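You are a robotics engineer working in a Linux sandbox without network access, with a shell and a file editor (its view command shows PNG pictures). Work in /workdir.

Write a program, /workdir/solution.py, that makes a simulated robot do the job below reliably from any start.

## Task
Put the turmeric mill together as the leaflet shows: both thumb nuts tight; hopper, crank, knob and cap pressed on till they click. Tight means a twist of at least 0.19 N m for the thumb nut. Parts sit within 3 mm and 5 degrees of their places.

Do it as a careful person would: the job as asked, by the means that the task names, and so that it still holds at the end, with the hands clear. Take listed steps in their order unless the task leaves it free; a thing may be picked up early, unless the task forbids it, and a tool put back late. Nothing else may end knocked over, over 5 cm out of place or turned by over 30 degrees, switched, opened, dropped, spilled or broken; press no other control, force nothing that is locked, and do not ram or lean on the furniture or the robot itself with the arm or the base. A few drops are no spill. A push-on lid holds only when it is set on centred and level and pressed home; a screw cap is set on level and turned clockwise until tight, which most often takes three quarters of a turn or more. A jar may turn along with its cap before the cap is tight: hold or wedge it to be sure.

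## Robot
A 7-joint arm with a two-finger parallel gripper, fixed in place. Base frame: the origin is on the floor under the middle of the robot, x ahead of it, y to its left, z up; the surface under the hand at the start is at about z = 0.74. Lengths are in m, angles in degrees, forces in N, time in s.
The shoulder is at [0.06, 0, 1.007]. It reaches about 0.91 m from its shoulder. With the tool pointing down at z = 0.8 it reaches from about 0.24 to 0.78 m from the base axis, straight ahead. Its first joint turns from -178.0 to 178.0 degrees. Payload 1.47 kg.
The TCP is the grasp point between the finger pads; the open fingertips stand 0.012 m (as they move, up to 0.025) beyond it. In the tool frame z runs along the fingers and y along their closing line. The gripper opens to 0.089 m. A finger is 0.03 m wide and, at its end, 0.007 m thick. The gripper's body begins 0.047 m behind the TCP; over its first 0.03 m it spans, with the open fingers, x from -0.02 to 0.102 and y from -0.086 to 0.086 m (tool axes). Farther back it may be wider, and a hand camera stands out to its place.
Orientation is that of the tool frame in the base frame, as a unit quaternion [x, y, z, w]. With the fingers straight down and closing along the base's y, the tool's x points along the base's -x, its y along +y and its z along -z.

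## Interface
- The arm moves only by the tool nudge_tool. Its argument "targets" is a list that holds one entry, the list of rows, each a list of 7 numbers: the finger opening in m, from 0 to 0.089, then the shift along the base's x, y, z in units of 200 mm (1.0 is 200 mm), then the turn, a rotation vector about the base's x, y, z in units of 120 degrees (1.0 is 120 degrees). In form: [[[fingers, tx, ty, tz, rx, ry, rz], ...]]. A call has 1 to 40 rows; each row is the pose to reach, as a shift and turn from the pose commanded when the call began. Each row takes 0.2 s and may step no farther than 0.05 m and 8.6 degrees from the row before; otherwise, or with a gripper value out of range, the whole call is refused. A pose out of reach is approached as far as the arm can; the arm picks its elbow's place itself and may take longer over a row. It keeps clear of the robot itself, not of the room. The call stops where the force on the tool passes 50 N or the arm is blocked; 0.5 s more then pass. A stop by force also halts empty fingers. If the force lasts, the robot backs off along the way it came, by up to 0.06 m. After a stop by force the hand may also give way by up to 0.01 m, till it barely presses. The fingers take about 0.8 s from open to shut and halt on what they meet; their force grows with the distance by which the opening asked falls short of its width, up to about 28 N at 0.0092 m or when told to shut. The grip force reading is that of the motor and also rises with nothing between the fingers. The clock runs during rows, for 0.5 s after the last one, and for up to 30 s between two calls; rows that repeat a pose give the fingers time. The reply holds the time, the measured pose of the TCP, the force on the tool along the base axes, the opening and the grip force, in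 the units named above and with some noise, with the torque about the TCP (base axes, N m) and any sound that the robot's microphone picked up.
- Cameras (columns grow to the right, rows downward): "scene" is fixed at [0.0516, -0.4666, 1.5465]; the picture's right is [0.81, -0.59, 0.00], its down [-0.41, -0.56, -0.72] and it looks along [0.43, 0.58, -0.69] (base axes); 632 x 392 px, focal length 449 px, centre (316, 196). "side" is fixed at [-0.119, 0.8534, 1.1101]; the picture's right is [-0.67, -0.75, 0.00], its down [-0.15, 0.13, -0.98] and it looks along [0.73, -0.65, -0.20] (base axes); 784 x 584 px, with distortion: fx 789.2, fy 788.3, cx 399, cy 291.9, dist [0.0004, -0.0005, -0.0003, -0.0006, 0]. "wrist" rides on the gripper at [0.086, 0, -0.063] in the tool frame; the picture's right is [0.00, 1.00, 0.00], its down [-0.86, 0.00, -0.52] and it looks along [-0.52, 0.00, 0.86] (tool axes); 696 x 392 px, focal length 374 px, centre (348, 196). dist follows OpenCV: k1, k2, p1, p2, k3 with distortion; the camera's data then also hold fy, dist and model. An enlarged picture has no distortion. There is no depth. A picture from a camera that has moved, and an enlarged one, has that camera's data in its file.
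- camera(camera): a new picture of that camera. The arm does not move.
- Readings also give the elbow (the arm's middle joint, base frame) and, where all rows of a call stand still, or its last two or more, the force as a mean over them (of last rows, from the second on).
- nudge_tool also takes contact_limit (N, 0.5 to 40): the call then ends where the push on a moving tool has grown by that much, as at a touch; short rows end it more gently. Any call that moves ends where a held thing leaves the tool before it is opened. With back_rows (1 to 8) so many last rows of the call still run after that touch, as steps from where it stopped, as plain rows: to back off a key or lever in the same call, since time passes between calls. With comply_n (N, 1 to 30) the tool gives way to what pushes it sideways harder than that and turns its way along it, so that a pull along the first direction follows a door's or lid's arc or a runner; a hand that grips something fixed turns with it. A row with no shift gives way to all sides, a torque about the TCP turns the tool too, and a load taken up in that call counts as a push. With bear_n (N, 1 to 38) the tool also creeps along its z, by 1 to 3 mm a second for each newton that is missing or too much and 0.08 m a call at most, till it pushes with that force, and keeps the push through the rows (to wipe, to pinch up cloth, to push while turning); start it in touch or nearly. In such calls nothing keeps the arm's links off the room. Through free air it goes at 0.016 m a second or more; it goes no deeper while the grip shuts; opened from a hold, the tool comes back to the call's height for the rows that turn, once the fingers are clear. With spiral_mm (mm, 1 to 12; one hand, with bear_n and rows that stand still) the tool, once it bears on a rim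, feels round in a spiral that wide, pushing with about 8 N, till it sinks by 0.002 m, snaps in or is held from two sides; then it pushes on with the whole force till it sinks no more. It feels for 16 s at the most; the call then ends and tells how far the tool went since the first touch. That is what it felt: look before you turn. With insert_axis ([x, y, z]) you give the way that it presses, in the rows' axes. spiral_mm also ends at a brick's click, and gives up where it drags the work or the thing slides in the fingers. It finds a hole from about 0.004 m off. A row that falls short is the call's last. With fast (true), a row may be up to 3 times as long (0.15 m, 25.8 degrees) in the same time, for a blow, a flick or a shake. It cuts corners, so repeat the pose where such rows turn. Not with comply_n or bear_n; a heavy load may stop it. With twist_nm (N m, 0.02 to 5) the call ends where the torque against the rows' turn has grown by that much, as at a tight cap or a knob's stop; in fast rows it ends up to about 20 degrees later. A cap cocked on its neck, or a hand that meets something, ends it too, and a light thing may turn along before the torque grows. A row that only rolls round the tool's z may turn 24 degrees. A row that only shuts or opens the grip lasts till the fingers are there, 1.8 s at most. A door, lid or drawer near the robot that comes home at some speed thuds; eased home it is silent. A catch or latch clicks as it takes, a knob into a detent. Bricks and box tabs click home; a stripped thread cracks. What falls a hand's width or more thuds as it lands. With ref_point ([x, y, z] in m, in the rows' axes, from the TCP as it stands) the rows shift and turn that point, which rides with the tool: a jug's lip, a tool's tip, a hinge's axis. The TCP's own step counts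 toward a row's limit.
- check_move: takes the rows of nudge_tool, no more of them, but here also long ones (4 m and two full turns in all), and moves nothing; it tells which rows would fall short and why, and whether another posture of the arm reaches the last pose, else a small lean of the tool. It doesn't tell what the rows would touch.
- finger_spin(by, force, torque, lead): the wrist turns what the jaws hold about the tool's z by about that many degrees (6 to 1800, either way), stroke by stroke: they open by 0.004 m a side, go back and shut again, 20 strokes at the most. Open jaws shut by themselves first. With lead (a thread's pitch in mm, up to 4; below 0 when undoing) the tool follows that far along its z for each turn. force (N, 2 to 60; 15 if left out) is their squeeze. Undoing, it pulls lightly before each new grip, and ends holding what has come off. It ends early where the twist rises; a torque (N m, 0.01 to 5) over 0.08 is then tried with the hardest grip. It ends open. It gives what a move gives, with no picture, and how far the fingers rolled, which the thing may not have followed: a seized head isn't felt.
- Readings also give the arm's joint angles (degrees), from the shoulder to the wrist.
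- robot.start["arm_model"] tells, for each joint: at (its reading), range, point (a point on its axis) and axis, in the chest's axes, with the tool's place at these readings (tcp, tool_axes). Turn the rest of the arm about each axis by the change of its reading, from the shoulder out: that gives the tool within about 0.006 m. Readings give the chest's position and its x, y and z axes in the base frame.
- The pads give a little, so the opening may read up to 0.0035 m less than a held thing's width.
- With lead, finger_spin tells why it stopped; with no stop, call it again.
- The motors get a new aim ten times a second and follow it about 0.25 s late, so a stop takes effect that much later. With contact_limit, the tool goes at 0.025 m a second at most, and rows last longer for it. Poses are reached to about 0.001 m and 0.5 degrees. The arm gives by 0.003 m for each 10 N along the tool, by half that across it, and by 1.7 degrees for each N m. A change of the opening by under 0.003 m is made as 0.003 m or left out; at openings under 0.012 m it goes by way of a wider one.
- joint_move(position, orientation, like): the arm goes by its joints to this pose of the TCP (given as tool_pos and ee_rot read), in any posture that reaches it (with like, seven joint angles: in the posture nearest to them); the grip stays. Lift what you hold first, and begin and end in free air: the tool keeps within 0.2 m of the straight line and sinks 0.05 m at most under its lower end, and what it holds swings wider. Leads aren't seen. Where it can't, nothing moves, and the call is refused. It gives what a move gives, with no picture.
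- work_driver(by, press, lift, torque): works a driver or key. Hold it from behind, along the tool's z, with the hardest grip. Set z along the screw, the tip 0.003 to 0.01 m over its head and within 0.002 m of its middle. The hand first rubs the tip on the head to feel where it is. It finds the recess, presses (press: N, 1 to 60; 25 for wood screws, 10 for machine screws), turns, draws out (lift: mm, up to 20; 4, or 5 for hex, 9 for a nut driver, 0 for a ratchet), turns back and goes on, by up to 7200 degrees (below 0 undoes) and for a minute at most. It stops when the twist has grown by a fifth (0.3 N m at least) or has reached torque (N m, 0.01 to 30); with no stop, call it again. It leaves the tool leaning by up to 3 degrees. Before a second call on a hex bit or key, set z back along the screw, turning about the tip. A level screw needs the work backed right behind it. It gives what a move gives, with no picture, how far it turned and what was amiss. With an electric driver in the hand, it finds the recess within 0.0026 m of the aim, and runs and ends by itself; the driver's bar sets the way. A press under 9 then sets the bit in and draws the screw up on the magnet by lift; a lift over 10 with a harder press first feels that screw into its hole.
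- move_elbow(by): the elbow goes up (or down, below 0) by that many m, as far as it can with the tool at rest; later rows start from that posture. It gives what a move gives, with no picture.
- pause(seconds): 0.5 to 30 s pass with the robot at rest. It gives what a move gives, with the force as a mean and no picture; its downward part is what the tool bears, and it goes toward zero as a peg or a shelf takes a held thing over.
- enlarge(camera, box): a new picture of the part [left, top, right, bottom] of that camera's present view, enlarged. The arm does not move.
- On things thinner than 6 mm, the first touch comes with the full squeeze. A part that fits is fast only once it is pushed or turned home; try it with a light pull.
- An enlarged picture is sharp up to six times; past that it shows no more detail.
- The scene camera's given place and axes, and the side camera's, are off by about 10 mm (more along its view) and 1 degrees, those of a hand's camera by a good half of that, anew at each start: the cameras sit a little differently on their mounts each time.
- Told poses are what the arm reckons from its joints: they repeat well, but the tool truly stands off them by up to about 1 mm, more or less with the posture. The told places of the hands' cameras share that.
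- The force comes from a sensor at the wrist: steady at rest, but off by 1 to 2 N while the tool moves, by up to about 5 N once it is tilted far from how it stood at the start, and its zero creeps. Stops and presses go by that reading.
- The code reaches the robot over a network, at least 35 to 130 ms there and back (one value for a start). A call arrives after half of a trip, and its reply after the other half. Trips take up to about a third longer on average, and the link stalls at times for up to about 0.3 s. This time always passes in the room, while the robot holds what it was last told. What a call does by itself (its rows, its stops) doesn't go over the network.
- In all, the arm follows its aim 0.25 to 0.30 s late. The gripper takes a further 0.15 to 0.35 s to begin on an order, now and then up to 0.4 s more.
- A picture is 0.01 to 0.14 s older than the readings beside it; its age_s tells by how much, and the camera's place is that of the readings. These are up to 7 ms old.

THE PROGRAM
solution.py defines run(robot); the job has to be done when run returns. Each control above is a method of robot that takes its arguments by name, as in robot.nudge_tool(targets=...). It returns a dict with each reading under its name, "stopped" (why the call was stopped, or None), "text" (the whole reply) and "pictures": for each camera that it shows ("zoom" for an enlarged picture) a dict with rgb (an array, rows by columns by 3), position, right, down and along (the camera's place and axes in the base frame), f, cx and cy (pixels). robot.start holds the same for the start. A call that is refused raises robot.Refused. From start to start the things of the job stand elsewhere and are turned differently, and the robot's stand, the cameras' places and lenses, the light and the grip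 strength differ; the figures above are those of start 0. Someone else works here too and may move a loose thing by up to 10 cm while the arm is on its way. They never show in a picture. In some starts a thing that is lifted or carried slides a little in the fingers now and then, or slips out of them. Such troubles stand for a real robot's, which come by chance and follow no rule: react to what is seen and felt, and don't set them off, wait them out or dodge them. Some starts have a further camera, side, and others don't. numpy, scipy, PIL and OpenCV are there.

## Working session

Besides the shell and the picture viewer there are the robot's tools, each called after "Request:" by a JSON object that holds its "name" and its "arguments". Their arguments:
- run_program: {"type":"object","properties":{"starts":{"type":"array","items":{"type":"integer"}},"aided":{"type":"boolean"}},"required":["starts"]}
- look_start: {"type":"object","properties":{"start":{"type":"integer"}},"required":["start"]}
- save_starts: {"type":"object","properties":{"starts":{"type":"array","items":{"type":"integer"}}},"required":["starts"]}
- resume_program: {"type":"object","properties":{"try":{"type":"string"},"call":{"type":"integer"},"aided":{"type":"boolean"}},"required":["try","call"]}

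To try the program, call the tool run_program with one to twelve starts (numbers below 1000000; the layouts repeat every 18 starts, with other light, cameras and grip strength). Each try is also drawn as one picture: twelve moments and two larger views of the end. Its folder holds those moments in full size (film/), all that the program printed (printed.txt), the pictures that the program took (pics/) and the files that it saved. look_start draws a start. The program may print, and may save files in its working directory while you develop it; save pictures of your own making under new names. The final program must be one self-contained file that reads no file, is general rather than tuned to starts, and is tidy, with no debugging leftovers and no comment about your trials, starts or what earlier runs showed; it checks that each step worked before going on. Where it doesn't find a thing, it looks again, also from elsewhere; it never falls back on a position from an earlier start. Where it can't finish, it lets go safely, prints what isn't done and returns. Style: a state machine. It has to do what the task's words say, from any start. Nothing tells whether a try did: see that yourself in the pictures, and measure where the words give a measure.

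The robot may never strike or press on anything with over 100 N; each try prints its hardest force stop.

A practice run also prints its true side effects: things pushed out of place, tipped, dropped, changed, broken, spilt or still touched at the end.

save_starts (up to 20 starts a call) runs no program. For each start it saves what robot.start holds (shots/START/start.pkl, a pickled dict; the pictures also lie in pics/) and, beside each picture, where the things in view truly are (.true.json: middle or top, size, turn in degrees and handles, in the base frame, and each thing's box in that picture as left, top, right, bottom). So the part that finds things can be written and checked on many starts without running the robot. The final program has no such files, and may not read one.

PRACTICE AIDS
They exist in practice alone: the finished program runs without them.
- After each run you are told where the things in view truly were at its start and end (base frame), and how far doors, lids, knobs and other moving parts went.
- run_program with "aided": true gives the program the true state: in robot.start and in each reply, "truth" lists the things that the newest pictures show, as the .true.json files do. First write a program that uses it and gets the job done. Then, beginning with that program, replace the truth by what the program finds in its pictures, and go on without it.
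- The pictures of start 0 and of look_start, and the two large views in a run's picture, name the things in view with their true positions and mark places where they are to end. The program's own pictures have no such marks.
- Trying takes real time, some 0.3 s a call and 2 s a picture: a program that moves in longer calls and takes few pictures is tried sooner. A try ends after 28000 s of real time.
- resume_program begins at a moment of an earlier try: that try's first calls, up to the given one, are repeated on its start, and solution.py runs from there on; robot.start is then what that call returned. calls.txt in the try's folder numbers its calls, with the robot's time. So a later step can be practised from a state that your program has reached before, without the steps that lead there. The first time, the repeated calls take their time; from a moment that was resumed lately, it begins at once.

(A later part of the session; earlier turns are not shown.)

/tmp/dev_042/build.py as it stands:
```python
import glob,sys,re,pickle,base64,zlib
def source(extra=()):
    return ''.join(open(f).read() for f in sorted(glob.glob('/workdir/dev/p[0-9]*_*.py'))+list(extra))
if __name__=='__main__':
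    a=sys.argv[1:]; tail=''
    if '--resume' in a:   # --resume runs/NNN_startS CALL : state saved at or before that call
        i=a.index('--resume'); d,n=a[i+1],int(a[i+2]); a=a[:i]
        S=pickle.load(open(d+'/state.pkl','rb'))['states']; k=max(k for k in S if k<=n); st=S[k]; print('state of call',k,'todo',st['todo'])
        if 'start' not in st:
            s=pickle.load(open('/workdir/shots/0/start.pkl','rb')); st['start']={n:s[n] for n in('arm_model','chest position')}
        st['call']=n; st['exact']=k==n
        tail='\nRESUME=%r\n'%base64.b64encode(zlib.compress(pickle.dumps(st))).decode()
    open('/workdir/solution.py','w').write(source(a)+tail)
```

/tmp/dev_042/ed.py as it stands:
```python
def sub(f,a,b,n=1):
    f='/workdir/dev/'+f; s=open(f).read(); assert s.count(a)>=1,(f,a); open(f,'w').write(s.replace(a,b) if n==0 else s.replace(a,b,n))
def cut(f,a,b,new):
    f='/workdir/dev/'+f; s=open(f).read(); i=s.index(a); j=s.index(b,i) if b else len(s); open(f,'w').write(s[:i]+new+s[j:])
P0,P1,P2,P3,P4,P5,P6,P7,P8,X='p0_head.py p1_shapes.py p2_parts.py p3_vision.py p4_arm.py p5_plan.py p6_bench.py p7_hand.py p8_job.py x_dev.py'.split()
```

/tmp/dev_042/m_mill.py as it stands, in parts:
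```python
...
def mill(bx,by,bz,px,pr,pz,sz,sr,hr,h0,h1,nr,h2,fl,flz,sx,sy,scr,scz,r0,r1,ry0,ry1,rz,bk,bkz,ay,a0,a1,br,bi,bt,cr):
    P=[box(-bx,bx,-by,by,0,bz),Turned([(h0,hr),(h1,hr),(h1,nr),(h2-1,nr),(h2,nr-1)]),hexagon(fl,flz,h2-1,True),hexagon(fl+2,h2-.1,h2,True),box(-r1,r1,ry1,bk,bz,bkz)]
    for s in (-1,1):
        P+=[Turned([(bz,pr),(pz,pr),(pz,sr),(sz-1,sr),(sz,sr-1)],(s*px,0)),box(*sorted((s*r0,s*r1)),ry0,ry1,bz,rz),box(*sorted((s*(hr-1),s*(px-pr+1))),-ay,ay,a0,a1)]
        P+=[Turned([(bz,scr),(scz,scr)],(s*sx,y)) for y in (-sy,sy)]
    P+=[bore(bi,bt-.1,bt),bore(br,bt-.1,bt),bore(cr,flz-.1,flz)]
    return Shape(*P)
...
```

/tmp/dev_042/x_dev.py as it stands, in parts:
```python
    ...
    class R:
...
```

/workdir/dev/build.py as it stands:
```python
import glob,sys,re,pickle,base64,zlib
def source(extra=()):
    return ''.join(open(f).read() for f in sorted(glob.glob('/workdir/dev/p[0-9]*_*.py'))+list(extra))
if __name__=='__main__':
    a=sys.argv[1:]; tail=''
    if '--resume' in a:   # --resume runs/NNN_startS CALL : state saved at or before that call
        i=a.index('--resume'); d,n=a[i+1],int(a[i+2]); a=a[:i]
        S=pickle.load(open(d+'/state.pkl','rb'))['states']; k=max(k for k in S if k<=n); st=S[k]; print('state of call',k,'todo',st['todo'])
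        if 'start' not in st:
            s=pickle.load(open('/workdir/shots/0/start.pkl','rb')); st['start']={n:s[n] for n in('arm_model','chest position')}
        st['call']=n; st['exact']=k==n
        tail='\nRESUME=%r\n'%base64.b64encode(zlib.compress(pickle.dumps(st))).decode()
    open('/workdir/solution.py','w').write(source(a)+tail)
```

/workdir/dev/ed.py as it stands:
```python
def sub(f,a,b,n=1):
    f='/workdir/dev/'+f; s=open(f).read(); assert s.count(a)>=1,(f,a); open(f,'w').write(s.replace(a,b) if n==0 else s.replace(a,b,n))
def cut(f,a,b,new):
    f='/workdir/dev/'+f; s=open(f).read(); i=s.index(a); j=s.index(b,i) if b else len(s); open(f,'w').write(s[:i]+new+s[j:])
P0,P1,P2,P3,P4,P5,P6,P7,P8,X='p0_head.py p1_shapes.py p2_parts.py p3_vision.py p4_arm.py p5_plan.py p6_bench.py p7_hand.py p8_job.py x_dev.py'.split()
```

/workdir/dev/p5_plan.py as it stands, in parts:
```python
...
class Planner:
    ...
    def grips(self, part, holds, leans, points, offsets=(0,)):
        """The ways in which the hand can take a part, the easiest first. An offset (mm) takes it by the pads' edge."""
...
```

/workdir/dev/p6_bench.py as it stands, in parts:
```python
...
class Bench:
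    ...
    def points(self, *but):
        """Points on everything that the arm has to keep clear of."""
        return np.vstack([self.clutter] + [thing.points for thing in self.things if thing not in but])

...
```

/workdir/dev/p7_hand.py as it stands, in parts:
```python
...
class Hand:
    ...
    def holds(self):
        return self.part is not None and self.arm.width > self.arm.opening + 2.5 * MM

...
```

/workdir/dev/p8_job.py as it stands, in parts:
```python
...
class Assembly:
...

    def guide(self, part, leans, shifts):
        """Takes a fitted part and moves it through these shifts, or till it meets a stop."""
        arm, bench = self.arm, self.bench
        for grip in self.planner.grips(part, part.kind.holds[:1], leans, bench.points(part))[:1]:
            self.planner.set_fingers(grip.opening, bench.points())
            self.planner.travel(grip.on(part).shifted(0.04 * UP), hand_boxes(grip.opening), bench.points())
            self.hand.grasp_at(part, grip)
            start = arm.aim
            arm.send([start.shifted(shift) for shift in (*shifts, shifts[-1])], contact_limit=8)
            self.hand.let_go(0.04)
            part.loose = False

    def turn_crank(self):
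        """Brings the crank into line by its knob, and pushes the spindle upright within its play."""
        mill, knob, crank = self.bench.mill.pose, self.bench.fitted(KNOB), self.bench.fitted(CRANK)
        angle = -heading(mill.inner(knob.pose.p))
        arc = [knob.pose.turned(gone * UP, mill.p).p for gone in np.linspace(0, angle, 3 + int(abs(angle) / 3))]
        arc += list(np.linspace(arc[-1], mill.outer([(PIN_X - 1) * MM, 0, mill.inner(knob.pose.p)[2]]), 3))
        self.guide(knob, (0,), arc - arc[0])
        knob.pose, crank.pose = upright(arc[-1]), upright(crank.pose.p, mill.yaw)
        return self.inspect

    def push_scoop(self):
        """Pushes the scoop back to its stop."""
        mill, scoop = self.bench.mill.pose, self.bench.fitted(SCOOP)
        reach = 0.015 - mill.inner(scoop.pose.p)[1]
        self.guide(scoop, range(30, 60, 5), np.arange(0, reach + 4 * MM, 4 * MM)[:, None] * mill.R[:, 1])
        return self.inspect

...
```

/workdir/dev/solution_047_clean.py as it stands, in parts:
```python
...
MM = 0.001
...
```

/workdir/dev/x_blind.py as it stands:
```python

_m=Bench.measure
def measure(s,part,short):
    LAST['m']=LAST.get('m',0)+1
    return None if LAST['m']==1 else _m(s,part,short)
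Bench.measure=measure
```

```bash
cd /workdir && cat dev/p6*.py
```

```text
# ---------------------------------------------------------------- what is where

# Points of the table that the hand looks at, each with the hand's yaw and lean.
OVERVIEWS = [(0.5, 0.38, -160, 20), (0.76, 0.36, -160, 40), (0.78, 0.03, -180, 40),
             (0.76, -0.28, -200, 40), (0.5, -0.26, -200, 20), (0.5, 0.06, -180, 20)]
OTHER_OVERVIEWS = [(0.42, -0.38, -110, 15), (0.7, -0.42, -110, 25), (0.72, -0.05, -110, 20), (0.44, -0.05, -90, 15),
                   (0.44, 0.18, -270, 15), (0.74, 0.18, -250, 20), (0.66, 0.48, -240, 25), (0.4, 0.48, -240, 15)]


def on_bench(point):
    return 0.2 < point[0] < 1.0 and abs(point[1]) < 0.68


def overlap(a, b):
    """Whether two things would fill the same part of the table."""
    if np.linalg.norm((a.middle - b.middle)[:2]) > a.shape.size + b.shape.size:
        return False
    plans = [cv2.convexHull(np.float32(thing.points[:, :2] / MM)) for thing in (a, b)]
    return cv2.intersectConvexConvex(*plans)[0] > 0.25 * min(cv2.contourArea(plan) for plan in plans)


class Bench:
    """Keeps track of the mill and of the things around it."""

    LEAST_SCORE = 0.25
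    SURE_SCORE = 0.62

    def __init__(self, arm, planner):
        self.arm, self.planner = arm, planner
        self.things = []
        self.mill = None
        self.surveyed = False
        self.table_z = TABLE_Z
        self.table_shade = None
        self.clutter = np.empty((0, 3))
        self.wanted = Counter([HOLDER, *(job.kind for job in JOBS)])
        self.mistaken = []
        self.fallen = set()

    def points(self, *but):
        """Points on everything that the arm has to keep clear of."""
        return np.vstack([self.clutter] + [thing.points for thing in self.things if thing not in but])

    def screens(self, views, *but):
        """What may hide a thing in the views."""
        return [(thing.shape, thing.pose) for thing in self.things
                if thing not in but and any(view.shows(view.project(thing.points[::10])).any() for view in views)]

    def loose(self, kind):
        """The loose things of a kind, the surest first."""
        return sorted((thing for thing in self.things if thing.kind is kind and thing.loose), key=lambda t: -t.trust)

    def fitted(self, kind):
        return next(thing for thing in self.things if thing.kind is kind and not thing.loose)

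    def nearest(self, part):
        """The loose thing of a part's kind that lies where the part lay, or None."""
        return next((thing for thing in self.loose(part.kind) if thing is part or overlap(thing, part)), None)

    def seat(self, job):
        """A part's place on the mill. That of the knob goes round with the crank."""
        if job.kind is KNOB:
            crank = self.fitted(CRANK).pose
            return upright([*crank.outer([PIN_X * MM, 0, 0])[:2], self.table_z + job.seat[2] * MM], self.mill.pose.yaw)
        return self.mill.pose @ Pose(np.array(job.seat) * MM)

    def finder(self, view):
        screens = [(thing.shape, thing.pose) for thing in self.things if not thing.loose]
        return Finder(view, self.table_shade, self.table_z, screens)

    def stand_off(self, point, distance, attitudes, row=-6.0):
        """Takes the empty hand to the first of the attitudes from which it sees a point. Tells if there was one."""
        boxes, points = hand_boxes(self.arm.opening), self.points()
        for yaw, lean in attitudes:
            tool = self.arm.facing(point, distance, tool_attitude(yaw, lean), row)
            if self.planner.posture(tool, boxes, points, 0.02) is not None:
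                self.planner.travel(tool, boxes, points)
                return True
        return False

    def overview(self, stations):
        """Pictures of the table from high up."""
        self.planner.set_fingers(WIDE_OPEN, self.points())
        return [self.arm.look() for x, y, yaw, lean in stations
                if self.stand_off(np.array([x, y, self.table_z]), 0.43, [(yaw, lean), (yaw, lean + 10)], row=0)]

    def survey(self):
        """Finds the mill, the leaflet and the parts, and measures how the hand camera sits."""
        views, found = [], []
        for stations in (OVERVIEWS, OTHER_OVERVIEWS):
            views += self.overview(stations)
            self.table_shade = np.median(np.vstack([shades(view)[60:260:4, 150:550:4].reshape(-1, 3) for view in views]), 0)
            found = [claim for view in views for claim in
                     self.finder(view).search(MILL.shape, MILL.colour, Pose(), range(-146, -33, 8), on_bench)]
            if any(score > self.LEAST_SCORE for score, _ in found):
                break
        else:
            raise Setback("the mill is not to be seen")
        self.mill = Thing(MILL, max(found, key=lambda claim: claim[0])[1], loose=False)
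        self.things = [self.mill]
        self.find_leaflet(views)
        self.calibrate()
        self.find_leaflet(views)
        self.take_stock(views)
        self.find_clutter(views)
        self.surveyed = True

    def find_leaflet(self, views):
        """The leaflet is known by its picture of the mill from above."""
        self.things = [thing for thing in self.things if thing.kind is not LEAFLET]
        found = [(0.0, None)]
        for finder in map(self.finder, views):
            for score, pose in finder.search(LEAFLET_PLAN, LEAFLET.colour, LEAFLET_STANCE, range(-138, -41, 8), on_bench):
                if score > 0.1:
                    found.append(fit([finder.view], LEAFLET.shape, pose, (20, 20, 0, 0, 0, 10), (12, 8, 5, 3, 2),
                                     finder.screens)[::-1])
        support, pose = max(found, key=lambda claim: claim[0])
        if support > 0.4:
            self.things.append(Thing(LEAFLET, pose, support, loose=False))

    def follow_leaflet(self, views):
        """Notes it if the leaflet has been pushed a little."""
        for leaflet in [thing for thing in self.things if thing.kind is LEAFLET]:
            shape, was, screens = leaflet.shape, leaflet.pose, self.screens(views, leaflet)
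            views = [view for view in views if Outline(view, shape, was, screens).share > 0.3][:2]
            enough = max(fit(views, shape, was, (1, 1, 0, 0, 0, 0), (1,), screens)[1] + 0.15, 0.5)
            if views and enough < 0.7:
                starts = [was.shifted(back * MM * level(was.yaw + 90)).turned(angle * UP)
                          for back in (0, 7, 14, 21) for angle in (-3, -1.5, 0, 1.5, 3)]
                fits = [fit(views, shape, pose, (10, 10, 0, 0, 0, 3), (5, 4, 3, 2, 1), screens) for pose in starts]
                leaflet.pose = max([(was, enough), *fits], key=lambda result: result[1])[0]

    def calibrate(self):
        """Looks at the mill from all round, and finds the camera's mount with which these views agree."""
        arm, mill, views, sightings = self.arm, self.mill, [], []
        for yaw, lean in ((-90, 0), (-130, 35), (-180, 5), (-230, 35), (-270, 0), (-180, 45)):
            if self.stand_off(mill.pose.outer([0, 0, 0.06]), 0.3, [(yaw, lean), (yaw, lean + 10)]):
                views.append(arm.look())
                finder = Finder(views[-1], self.table_shade, self.table_z)
                found = finder.search(MILL.shape, MILL.colour, Pose(), mill.pose.yaw + np.arange(-3, 4, 3),
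                                      lambda point: np.linalg.norm((point - mill.middle)[:2]) < 0.07)
                pose = max(found, key=lambda claim: claim[0], default=(0, mill.pose))[1]
                pose, support = fit(views[-1:], MILL.shape, pose, (10, 10, 10, 1, 1, 2), (6, 5, 4, 3, 2, 1.5, 1, 0.7),
                                    finder.screens)
                if support > 0.45:
                    sightings.append((views[-1].told, views[-1].camera.inverse() @ pose))
        if len(sightings) < 3:
            raise Setback("the mill is not plain enough in the pictures")

        def placed(x):
            return Pose(x[:3] * MM, turn(x[3:6])), upright(mill.pose.p + x[6:9] * MM, mill.pose.yaw + x[9])

        def misses(x):
            mount, pose = placed(x)
            marks = MILL.shape.hull[::400]
            gaps = [(told @ mount @ seen).outer(marks) - pose.outer(marks) for told, seen in sightings]
            return np.r_[np.ravel(gaps) / MM, x[:3] / 10, x[3:6], x[8] / 2]

        mount, pose = placed(least_squares(misses, np.zeros(10), loss="soft_l1").x)
        arm.mount.p, arm.mount.R = mount.p, mount.R
        mill.pose, mill.score = fit(views, MILL.shape, pose, (2, 2, 1, 0, 0, 1), (2, 1.2, 0.7, 0.5), mount=arm.mount)
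        self.table_z = mill.pose.p[2]
        if mill.score < 0.4:
            raise Setback("the views of the mill do not agree")

    def claims(self, finder, kind, tilts, spins=(0,), within=on_bench):
        """Yields every thing of a kind that a view might show with one of these tilts and spins about its axis."""
        for tilt in tilts:
            yaws = range(0, (kind.period if tilt % 180 == 0 else 360) or 1, 10)
            for spin in spins if tilt % 180 else (0,):
                for score, pose in finder.search(kind.shape, kind.colour, kind.stance(tilt, spin), yaws, within):
                    yield Thing(kind, pose, score)

    def tilts(self, kind):
        """The tilts with which a kind may rest on the bare table."""
        return kind.tilts if kind in self.fallen else () if kind is SPINDLE else kind.tilts[:1]

    def doubtful(self, claim):
        """Whether a claim lies among clutter, or where a like one has proved wrong."""
        like = [thing.points for thing in self.mistaken if thing.kind is claim.kind and abs(thing.tilt - claim.tilt) < 20]
        return cdist([claim.middle[:2]], np.vstack([self.clutter, *like])[:, :2]).min(initial=1.0) < 0.015

    def confirm(self, thing, finders):
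        """Judges a known thing anew. It takes a near view to rule it out; a studied one is left to its edges."""
        finders = [finder for finder in finders
                   if Outline(finder.view, thing.shape, thing.pose, self.screens([finder.view], thing)).share > 0.75]
        if finders:
            score, pose = max((finder.judge(thing.shape, thing.kind.colour, thing.pose, thing.turns) for finder in finders),
                              key=lambda verdict: verdict[0])
            near = any(finder.view.pixel_size(thing.middle) < 0.7 * MM for finder in finders)
            if score > self.LEAST_SCORE or near and not thing.studied:
                thing.score, thing.pose = score, pose
            else:
                thing.score = min(thing.score, 0.4)

    def agreeing(self, claims, known):
        """The claims that go together best: no two meet, and only the surest may be more than are wanted."""
        worth = {claim: (claim.trust + 0.1 * (claim in known)) ** 3 for claim in claims
                 if claim.score > self.LEAST_SCORE and (claim.leaning or not overlap(claim, self.mill))}

        @lru_cache(maxsize=None)
        def meet(a, b):
            return (a.kind is b.kind or not (a.leaning or b.leaning)) and overlap(a, b)

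        def taken(chosen, first, surplus_score):
            for claim in sorted(worth, key=lambda thing: (thing.kind is not first, -worth[thing])):
                surplus = sum(thing.kind is claim.kind for thing in chosen) >= self.wanted[claim.kind]
                if (claim.score > surplus_score or not surplus) and not any(meet(claim, thing) for thing in chosen):
                    chosen.append(claim)
            return chosen

        choices = [taken([], first, math.inf) for first in (None, *+self.wanted)]
        return taken(max(choices, key=lambda chosen: sum(map(worth.get, chosen))), None, self.SURE_SCORE)

    def take_stock(self, views, picky=True):
        """Brings the loose things up to date."""
        self.follow_leaflet(views)
        finders = [self.finder(view) for view in views]
        known = [thing for thing in self.things if thing.loose and not self.in_holder(thing)]
        spindles = [thing for thing in self.things if self.in_holder(thing)]
        for thing in known:
            self.confirm(thing, finders)
        claims = [claim for finder in finders for kind in +self.wanted
                  for claim in self.claims(finder, kind, self.tilts(kind))
                  if claim.score > self.SURE_SCORE or not (picky and self.doubtful(claim))]
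        self.things = [thing for thing in self.things if not thing.loose]
        for thing in self.agreeing(known + claims, known):
            self.things.append(thing)
            self.clutter = self.clutter[cdist(self.clutter[:, :2], thing.points[::8, :2]).min(1) > 0.025]
        if self.wanted[SPINDLE]:
            for holder in self.loose(HOLDER):
                self.look_into(holder, views, spindles)

    def look_into(self, holder, views, known):
        """Notes the spindle if it stands in the holder."""
        pose, screens = upright(holder.pose.p + 4 * MM * UP), self.screens(views)
        spindle = next((thing for thing in known if thing.pose.gap(pose)[0] < 4 * MM), Thing(SPINDLE, pose, 0))
        scores = [fit([view], SPINDLE.shape, pose, (2, 2, 0, 1, 1, 0), screens=screens)[1] for view in views
                  if Outline(view, SPINDLE.shape, pose, screens).share > 0.65]
        spindle.score = max(scores, default=spindle.score)
        if spindle.score > 0.35:
            self.things.append(spindle)

    def in_holder(self, thing):
        return thing.kind is SPINDLE and thing.loose and thing.tilt < 20 and thing.pose.p[2] > self.table_z + 2 * MM

    def find_clutter(self, views):
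        """Marks the room that is taken up by things which are no part of the job."""
        steps = np.arange(0.25, 1.0, 0.012), np.arange(-0.75, 0.75, 0.012), self.table_z + np.arange(0.01, 0.13, 0.02)
        grid = np.stack(np.meshgrid(*steps, indexing="ij"), -1)
        seen, filled = np.zeros(grid.shape[:3], bool), np.ones(grid.shape[:3], bool)
        for finder in map(self.finder, views):
            odd = np.uint8((finder.strength > 0.25) | (np.abs(finder.contrast) > 0.3))
            odd = widened(cv2.morphologyEx(odd, cv2.MORPH_OPEN, np.ones((3, 3))), 6)
            pixels = finder.view.project(grid)
            shown = finder.view.shows(pixels) & (finder.view.sample(finder.free, pixels) > 0.5)
            seen |= shown
            filled &= ~shown | (finder.view.sample(odd, pixels) > 0)
        filled[:, :, 0] &= seen[:, :, 0]
        points = grid[np.logical_and.accumulate(filled, 2)]
        self.clutter = points[cdist(points[:, :2], self.points()[::8, :2]).min(1) > 0.06]

    def searches(self, point):
        """Yields ever more views: those at hand, of the table about a point from three sides, and of all of it."""
        if point is not None:
            yield []
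            self.planner.set_fingers(WIDE_OPEN, self.points())
            point = np.array([point[0], point[1], self.table_z])
            outward = heading(point - self.arm.kinematics.shoulder) - 180
            for side in (0, 80, -80):
                if self.stand_off(point, 0.36, [(outward + side, lean) for lean in (20, 35, 45)]):
                    yield [self.arm.look()]
        yield self.overview(OVERVIEWS)
        yield self.overview(OTHER_OVERVIEWS)

    def view_of(self, part, side):
        """An enlarged picture of a part on the mill, from the near side, the far side or the front."""
        yaws = sorted((self.mill.pose.yaw + yaw for yaw in (0, 180)),
                      key=lambda yaw: abs(wrap(yaw - tilt_and_yaw(self.arm.aim.R)[1])))
        leans = (15,) if part.kind in (SPACER, CONE_BURR) else (-15, 0) if part.pose.p[2] > self.table_z + 0.13 else (0,)
        attitudes = list(itertools.product((yaws, yaws[::-1], [self.mill.pose.yaw - 90, *yaws])[side], leans))
        if not any(self.stand_off(part.middle, distance, attitudes) for distance in (0.2, 0.26, 0.33)):
            raise Setback(f"the {part.kind.name} cannot be looked at")
        return self.arm.look(part.middle, 1.2 * part.shape.size + 0.03)

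    def locate(self, part, views, backs):
        """Fits a part on the mill, from so many mm back on its way in. Returns its pose and support."""
        slack = (3, 3, 3 * (len(views) > 1), 0.5, 0.5, 2 * part.turns)
        out = -self.mill.pose.R[:, 1] if part.kind is SCOOP else UP
        fits = [fit(views, part.shape, part.pose.shifted(back * MM * out), slack, screens=self.screens(views, part),
                    pivot=np.zeros(3)) for back in backs]
        return max(fits, key=lambda result: result[1] - min(20 * result[0].gap(part.pose)[0], 0.15))

    def measure(self, part, short):
        """Where a part sits on the mill, up to so many mm short of its seat; None if it is not to be made out.

        One view will do if it shows the part in its seat. Otherwise more are taken, which tell its height too.
        """
        views, enough = [self.view_of(part, 0)], min(part.kind.plain, 0.55)
        pose, support = self.locate(part, views, [0])
        if support > enough and pose.gap(part.pose)[0] < 1.5 * MM:
            return pose
        for side in (1, 2):
            views.append(self.view_of(part, side))
            pose, support = self.locate(part, views, np.arange(0, short + 4, 4))
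            if support > enough:
                return pose
        return None

    def sway(self, peg, top, load):
        """How far a peg's top stands from its place; nothing if it is not plain to see."""
        view = self.arm.look(top - 0.01 * UP, 0.06)
        screens = [*self.screens([view], self.fitted(peg.owner)), load]
        found = [(0.5, 0, np.zeros(3))]
        for x, y in itertools.product(np.arange(-peg.play, peg.play + 1, 2.5) * MM, repeat=2):
            pose, support = fit([view], peg.shape, Pose(top + [x, y, 0]), (2, 2, 0, 0, 0, 0), (2, 1.2, 0.7, 0.5), screens)
            if support > 0.5 and Outline(view, peg.shape, pose, screens).share > 0.55:
                found.append((support - 8 * np.linalg.norm(pose.p - top), len(found), pose.p - top))
        return max(found)[2]

    def follow_crank(self, part):
        """Finds where on its circle the crank, or the knob on it, stands. Tells whether it was seen."""
        view, axis = self.view_of(part, 0), self.mill.pose.p
        for angles in (range(-6, 7, 3), range(-45, 46, 3), range(-180, 180, 3)):
            screens = self.screens([view], part, self.fitted(CRANK))
            poses = [part.pose.turned(angle * UP, axis) for angle in angles]
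            fits = [fit([view], part.shape, pose, (2, 2, 0, 0, 0, 2 * part.turns), screens=screens) for pose in poses
                    if Outline(view, part.shape, pose, screens).share > 0.5]
            pose, support = max(fits, key=lambda result: result[1], default=(None, 0))
            if support > 0.52:
                part.pose = pose
                return True
            view = self.arm.look()
        return False

    def close_views(self, thing):
        """Enlarged pictures of a thing on the table, from two sides and from as near as there is room."""
        outward, views = heading(thing.middle - self.arm.kinematics.shoulder) - 180, {}
        self.planner.set_fingers(WIDE_OPEN, self.points())
        for distance, side in itertools.product((0.17, 0.25, 0.33), (45, -45, 135, -135, 0)):
            attitudes = [(outward + side, lean) for lean in (0, 15, 30, 45)]
            if len(views) < 2 and side not in views and self.stand_off(thing.middle, distance + 1.2 * thing.shape.size,
                                                                       attitudes):
                view = self.arm.look(thing.middle, 1.5 * thing.shape.size + 0.03)
                if Outline(view, thing.shape, thing.pose, self.screens([view], thing)).share > 0.5:
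                    views[side] = view
        return list(views.values())

    def likeliest(self, thing, views, tilts, spins=(0,), free=False):
        """The best fit of a thing near its place, resting on the table or else free: its likeness and pose."""
        shape, screens, fits = thing.shape, self.screens(views, thing), []
        claims = [claim for finder in map(self.finder, views) for claim in self.claims(
            finder, thing.kind, tilts, spins, lambda spot: math.dist(spot, thing.middle) < 0.7 * shape.size + 0.01)]
        if thing.kind is SPINDLE:
            claims += [claim.at(claim.pose @ Pose(2 * shape.middle, turn([180, 0, 0]))) for claim in claims]
        for claim in (thing, *claims):
            slack = (5, 5, 4, 6, 6, 8) if free else (5, 5, 0.3, 0, 0, 8 * claim.turns)
            pose = fit(views, shape, claim.pose, slack, (6, 4, 3, 3, 2, 1.2, 0.7, 0.5), screens)[0]
            fits.append((likeness(views, shape, pose, screens) if views else 0.0, pose))
        return max(fits, key=lambda result: result[0])

    def settle(self, thing, views):
        """Settles how a fallen part rests: on the table, or leaning on something. Returns its likeness."""
        kind = thing.kind
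        merit, thing.pose = self.likeliest(thing, views, kind.tilts)
        any_way = range(0, 181, 10 if kind is SPINDLE else 20), range(0, kind.period or 1, 90)
        for enough, tilts, spins in ((0.6, kind.tilts, (0,)), (0.33, *any_way)):
            if merit < enough and len(views) > 1:
                free, pose = self.likeliest(thing, views, tilts, spins, free=True)
                if free > merit + 0.08:
                    merit, thing.pose = free, pose
        gap = thing.points[:, 2].min() - self.table_z
        thing.pose = thing.pose.shifted(max(-gap, 0) * UP)
        thing.leaning = bool(gap > 3 * MM or min(abs(thing.tilt - tilt) for tilt in kind.tilts) > 4)
        if not thing.leaning:
            tilt = min(kind.tilts, key=lambda tilt: abs(thing.tilt - tilt))
            R = turn((tilt - thing.tilt) * unit(np.cross(UP, thing.pose.axis))) @ thing.pose.R
            thing.pose = resting(thing.shape, R, np.array([*thing.middle[:2], self.table_z]))
        return merit

    def study(self, thing):
        """Looks closely at what may be a fallen part. Returns its likeness."""
        merit = self.settle(thing, self.close_views(thing))
        thing.score, thing.studied = max(merit, 0.45), True
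        return merit

    def trace(self, kind, views):
        """Studies the faint signs of a missing part, which may lie on or against something. Tells if it is found."""
        alike = [thing for thing in self.things if thing.loose and thing.kind.colour == kind.colour and thing.score > 0.5]
        signs = [claim for view in views for claim in self.claims(self.finder(view), kind, range(0, 181, 45))]
        for _ in range(3):
            signs = [sign for sign in signs if sign.score > 0.12 and not any(overlap(sign, thing) for thing in alike)]
            if signs:
                sign = max(signs, key=lambda claim: claim.score - 0.3 * self.doubtful(claim))
                alike.append(sign.at(sign.pose))
                if self.study(sign) > 0.3:
                    self.things.append(sign)
                    return True
        return False

    def examine(self, thing):
        """Fits a thing at rest in an enlarged picture. Returns the share of its edges that is seen."""
        view = self.arm.look(thing.middle, 1.3 * thing.shape.size + 0.02)
        tip = 2 * self.in_holder(thing)
        thing.pose, support = fit([view], thing.shape, thing.pose, (5, 5, 0.3, tip, tip, 5 * thing.turns),
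                                  screens=self.screens([view], thing))
        return support

    def free_spots(self, part, points):
        """Places within easy reach where a part can be put down, the nearest first."""
        lane = self.mill.pose.outer([[0, y, 0] for y in np.arange(-0.16, 0, 0.01)])[:, :2]
        spots = np.array([self.arm.kinematics.shoulder * [1, 1, 0] + self.table_z * UP + reach * level(angle)
                          for reach in np.arange(0.38, 0.62, 0.03) for angle in range(-45, 46, 3)])
        gaps = cdist(spots[:, :2], np.vstack([points[::2, :2], lane])).min(1) - part.shape.size / 2
        order = np.argsort(np.linalg.norm(spots - part.middle, axis=1) - 6 * np.minimum(gaps, 0.07))
        chosen = []
        for spot in spots[order][gaps[order] > 0.025]:
            if all(np.linalg.norm(spot - other) > 0.06 for other in chosen):
                chosen.append(spot)
        return chosen[:4]
```

```bash
cd /workdir && python3 - <<'E'
exec(open('/workdir/dev/ed.py').read())
sub(P8,'''    def guide(self, part, leans, shifts):
        """Takes a fitted part and moves it through these shifts, or till it meets a stop."""
        arm, bench = self.arm, self.bench
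        for grip in self.planner.grips(part, part.kind.holds[:1], leans, bench.points(part))[:1]:''','''    def guide(self, part, shifts, leans=(0,), offsets=(0,)):
        """Takes a fitted part and moves it through these shifts, or till it meets a stop."""
        arm, bench = self.arm, self.bench
        for grip in self.planner.grips(part, part.kind.holds[:1], leans, bench.points(part), offsets)[:1]:''')
sub(P8,"self.guide(knob, (0,), arc - arc[0])","self.guide(knob, arc - arc[0])")
sub(P8,"self.guide(scoop, range(30, 60, 5), np.arange(0, reach + 4 * MM, 4 * MM)[:, None] * mill.R[:, 1])","self.guide(scoop, np.arange(0, reach + 4 * MM, 4 * MM)[:, None] * mill.R[:, 1], range(30, 60, 5), (-9, 0, 9))")
E
grep -n -A6 push_scoop runs/036_start19/log.txt runs/039_start43/log.txt | cut -c1-200; python3 dev/build.py dev/x_dev.py dev/x_blind.py --resume runs/048_start78 759
```

```text
runs/036_start19/log.txt:5:  push_scoop  #483 t 1008.4
runs/036_start19/log.txt-6-   #489 nudge_ 5 t 1024.2 [  0.  -49.6  26.7] F [-0.1 -0.1  0.4] w 30.1  
runs/036_start19/log.txt-7-   #491 nudge_ 8 t 1027.2 [0.1 0.6 9.7] F [-0.9 -0.2  1.1] w 14.1 stopped in row 4: the force on the tool changed by as much a 
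runs/036_start19/log.txt-8-  inspect  #493 t 1030.1
runs/036_start19/log.txt-9-  follow knob True [ 66.31   0.44 172.  ] 87.0 s004
runs/036_start19/log.txt-10-  measure scoop 1 [ 0.41 -0.07  0.  ] [ 0.1  0.1 -0.4] 0.83 s005
runs/036_start19/log.txt-11-END t 1046.2 cpu 3.9 todo 0
--
runs/039_start43/log.txt:278:  push_scoop  #658 t 1272.1
runs/039_start43/log.txt-279-   #663 nudge_ 5 t 1286.0 [  0.3 -48.8  28.1] F [-0.1  0.7 -0.5] w 30.4  
runs/039_start43/log.txt-280-   #665 nudge_ 8 t 1288.9 [ 0.7 -0.1 10.6] F [-0.8 -0.5 -0.5] w 14.1 stopped in row 4: the force on the tool changed by as much a 
runs/039_start43/log.txt-281-  inspect  #667 t 1291.9
runs/039_start43/log.txt-282-  follow knob True [ 66.32  -0.61 172.  ] 86.69 s104
runs/039_start43/log.txt-283-  measure scoop 1 [-0.71 -0.3   0.  ] [ 0.  -0.2  0.1] 0.76 s105
runs/039_start43/log.txt-284-END t 1308.5 cpu 114.82 todo 0
state of call 759 todo 0
```

Request:
{"name": "resume_program", "arguments": {"try": "runs/048_start78", "call": 759}}

```text
start 78: the program ran to its end; ended at 1519 s after 23 calls; force stops 0; side effects: none; picture: runs/062_start78/film.png
truly, at the start (base frame, m): catch scoop middle [0.456, 0.073, 0.757], turned 59.0 degrees; six-sided ring burr middle [0.629, 0.327, 0.757], turned -42.0 degrees; mill spindle middle [0.644, 0.194, 0.808], turned -97.0 degrees; brass spacer middle [0.703, 0.277, 0.746], turned -159.0 degrees; cone burr middle [0.574, 0.432, 0.753], turned -135.0 degrees; feed auger middle [0.728, 0.164, 0.75], turned -99.0 degrees; bearing bridge middle [0.517, -0.065, 0.745], turned -81.0 degrees; flanged bush middle [0.707, -0.147, 0.749], turned -80.0 degrees; fineness ring middle [0.683, -0.437, 0.745], turned -76.0 degrees; brass hopper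 middle [0.881, -0.098, 0.762], turned -23.0 degrees; thumb nut middle [0.769, -0.238, 0.747], turned 152.0 degrees; thumb nut middle [0.893, -0.223, 0.747], turned 53.0 degrees; mill crank middle [0.633, -0.145, 0.752], turned 81.0 degrees; crank knob middle [0.709, -0.32, 0.753], turned -29.0 degrees; red spindle cap middle [0.429, -0.164, 0.747], turned -123.0 degrees; spindle holder middle [0.644, 0.194, 0.755], turned -97.0 degrees
truly, at the end (base frame, m): catch scoop middle [0.647, 0.025, 0.767], turned -90.0 degrees; six-sided ring burr middle [0.668, 0.025, 0.819], turned -30.0 degrees; feed auger middle [0.668, 0.024, 0.857], turned -65.0 degrees; bearing bridge middle [0.668, 0.025, 0.879], turned 90.0 degrees; flanged bush middle [0.668, 0.024, 0.884], turned 135.0 degrees; fineness ring middle [0.668, 0.024, 0.898], turned 35.0 degrees; brass hopper middle [0.668, 0.025, 0.842], turned 98.0 degrees; thumb nut middle [0.668, 0.075, 0.891], turned -123.0 degrees; thumb nut middle [0.668, -0.025, 0.891], turned -166.0 degrees; mill crank middle [0.667, -0.008, 0.916], turned -92.0 degrees; crank knob middle [0.666, -0.042, 0.931], turned 179.0 degrees; red spindle cap middle [0.668, 0.024, 0.924], turned -5.0 degrees; spindle holder middle [0.644, 0.194, 0.755], turned -97.0 degrees
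The mill is put together.
```

```bash
cd /workdir && cp dev/solution_047_clean.py solution.py; cat runs/062_start78/log.txt | cut -c1-200; cat dev/x_corner.py
```

```text
  inspect  #760 t 1486.5
  follow knob True [ 66.55  -1.46 172.  ] 90.0 s001
  push_scoop  #763 t 1488.4
   #768 nudge_ 5 t 1499.4 [ -0.6 -50.1  32.5] F [ 0.3  0.3 -0.5] w 30.0  
   #770 nudge_ 8 t 1502.1 [-0.1  2.3  9.9] F [-1.3  0.4  0.3] w 14.0 stopped in row 4: the force on the tool changed by as much a 
  inspect  #772 t 1505.0
  follow knob True [ 66.76  -1.22 172.  ] 90.0 s002
  measure scoop 1 [-0.77 -0.04  0.  ] [ 0.   0.  -0.4] 0.79 s003
END t 1519.2 cpu 2.68 todo 0

# harness: the part is set down near a tight place, shoved into it, and then has to be recovered
def corners(s):
    b=s.bench; M=b.mill.pose; r=np.ptp(s.hand.part.points[:,0])/2
    out=[('F+',M.outer([.085,-.075-r,0]),M.outer([.025,-.051-r,0])),('F-',M.outer([-.085,-.075-r,0]),M.outer([-.025,-.051-r,0])),
         ('B+',M.outer([.105,.056+r,0]),M.outer([.04,.051+r,0]))]
    L=b.fitted(LEAFLET).pose; L=upright(L.p,L.yaw); g=np.sign(L.inner(M.p)[0])
    return out+[('L',L.outer([g*.19,-.045,0]),L.outer([g*.194,-.002-r,0]))]
_lower=Assembly.lower_in
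def corner(s):
    n=LAST['n']=LAST.get('n',-1)+1; C=corners(s); part=s.hand.part; b=s.bench; arm=s.arm
    if n: print('OK',s.setbacks,s.approaches,end='; ')
    s.setbacks=s.approaches=0; s.planner.failed=[]
    if n>=len(C): s.put_back(); s.set_down(); return None
    tag,a,z=C[n]; a[2]=z[2]=b.table_z; pts=b.points()
    goals=[(s.planner.strain(upright(a,y)@s.move.grip.tool,s.move.grip.opening,pts,.06),y) for y in range(0,360,15)]
    goals=[g for g in goals if g[0] is not None]
    if not goals: print(tag,'no set-down',end='; '); return s.lower_in
    goal=upright(a,min(goals)[1]); s.move=Move(part,s.move.grip,goal,goal,s.move.origin); s.set_down()
    shift=(z-a)+3*MM*unit(z-a); tool=s.planner.pusher(part,shift,b.points(part))
    if tool:
        s.planner.set_fingers(0,b.points()); s.planner.travel(tool.shifted(.04*UP),hand_boxes(0),b.points()); arm.line(tool,step=.005,contact_limit=4)
        arm.shift(shift,step=.004,contact_limit=4); arm.shift(.04*UP)
    log('CORNER',tag,bool(tool)); print(tag,'in' if tool else 'not shoved',end=' ')
    b.things.remove(part); b.fallen.add(part.kind); s.missed=part.kind,z
    return s.search
Assembly.lower_in=corner
def _p(s,r,c,part,pts):
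    M=A[0].bench.mill.pose; log('PUSH',M.inner(part.middle)/MM,r and (M.R.T@r[1]/MM,tilt_and_yaw(r[0].R),(r[0].p[2]-.74)/MM)); print('P' if r else 'noP',end=' ')
wrapm(Planner,'push',_p)
_print=print
def print(*a,**k):
    if a and a[0]!='!': _print(*a,**k)
```

```bash
cd /workdir && python3 dev/build.py dev/x_dev.py dev/x_corner.py --resume runs/046_start60 251
```

```text
state of call 251 todo 7
```

Request:
{"name": "resume_program", "arguments": {"try": "runs/046_start60", "call": 251}}

```text
start 60: the program ran to its end; ended at 925 s after 269 calls; force stops 0; side effects: none; picture: runs/063_start60/film.png
truly, at the start (base frame, m): catch scoop middle [0.456, 0.073, 0.757], turned 59.0 degrees; six-sided ring burr middle [0.629, 0.327, 0.757], turned -42.0 degrees; mill spindle middle [0.644, 0.194, 0.808], turned -97.0 degrees; brass spacer middle [0.703, 0.277, 0.746], turned -159.0 degrees; cone burr middle [0.574, 0.432, 0.753], turned -135.0 degrees; feed auger middle [0.728, 0.164, 0.75], turned -99.0 degrees; bearing bridge middle [0.517, -0.065, 0.745], turned -81.0 degrees; flanged bush middle [0.707, -0.147, 0.749], turned -80.0 degrees; fineness ring middle [0.683, -0.437, 0.745], turned -76.0 degrees; brass hopper middle [0.881, -0.098, 0.762], turned -23.0 degrees; thumb nut middle [0.769, -0.238, 0.747], turned 152.0 degrees; thumb nut middle [0.893, -0.223, 0.747], turned 53.0 degrees; mill crank middle [0.633, -0.145, 0.752], turned 81.0 degrees; crank knob middle [0.71, -0.32, 0.753], turned -29.0 degrees; red spindle cap middle [0.429, -0.164, 0.747], turned -123.0 degrees
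truly, at the end (base frame, m): catch scoop middle [0.647, 0.025, 0.767], turned -91.0 degrees; mill spindle middle [0.668, 0.025, 0.861], turned -21.0 degrees; feed auger middle [0.668, 0.025, 0.857], turned -64.0 degrees; bearing bridge middle [0.668, 0.025, 0.879], turned 90.0 degrees; flanged bush middle [0.55, -0.103, 0.749], turned -127.0 degrees; fineness ring middle [0.683, -0.437, 0.745], turned -76.0 degrees; brass hopper middle [0.668, 0.025, 0.842], turned 97.0 degrees; thumb nut middle [0.769, -0.238, 0.747], turned 152.0 degrees; thumb nut middle [0.893, -0.223, 0.747], turned 53.0 degrees; mill crank middle [0.633, -0.145, 0.752], turned 81.0 degrees; crank knob middle [0.71, -0.32, 0.753], turned -29.0 degrees; red spindle cap middle [0.429, -0.164, 0.747], turned -123.0 degrees; spindle holder middle [0.644, 0.194, 0.755], turned -97.0 degrees; lemon scent wick middle [0.588, -0.5, 0.758], turned -90.0 degrees
F+ in P OK 0 6; F- in P OK 0 6; B+ in OK 0 4; L no set-down; OK 0 0;
```

```bash
cd /workdir && ls runs | tail -3 && python3 dev/build.py dev/x_dev.py && wc -l solution.py
```

```text
061_start60
062_start78
063_start60
2623 solution.py
```

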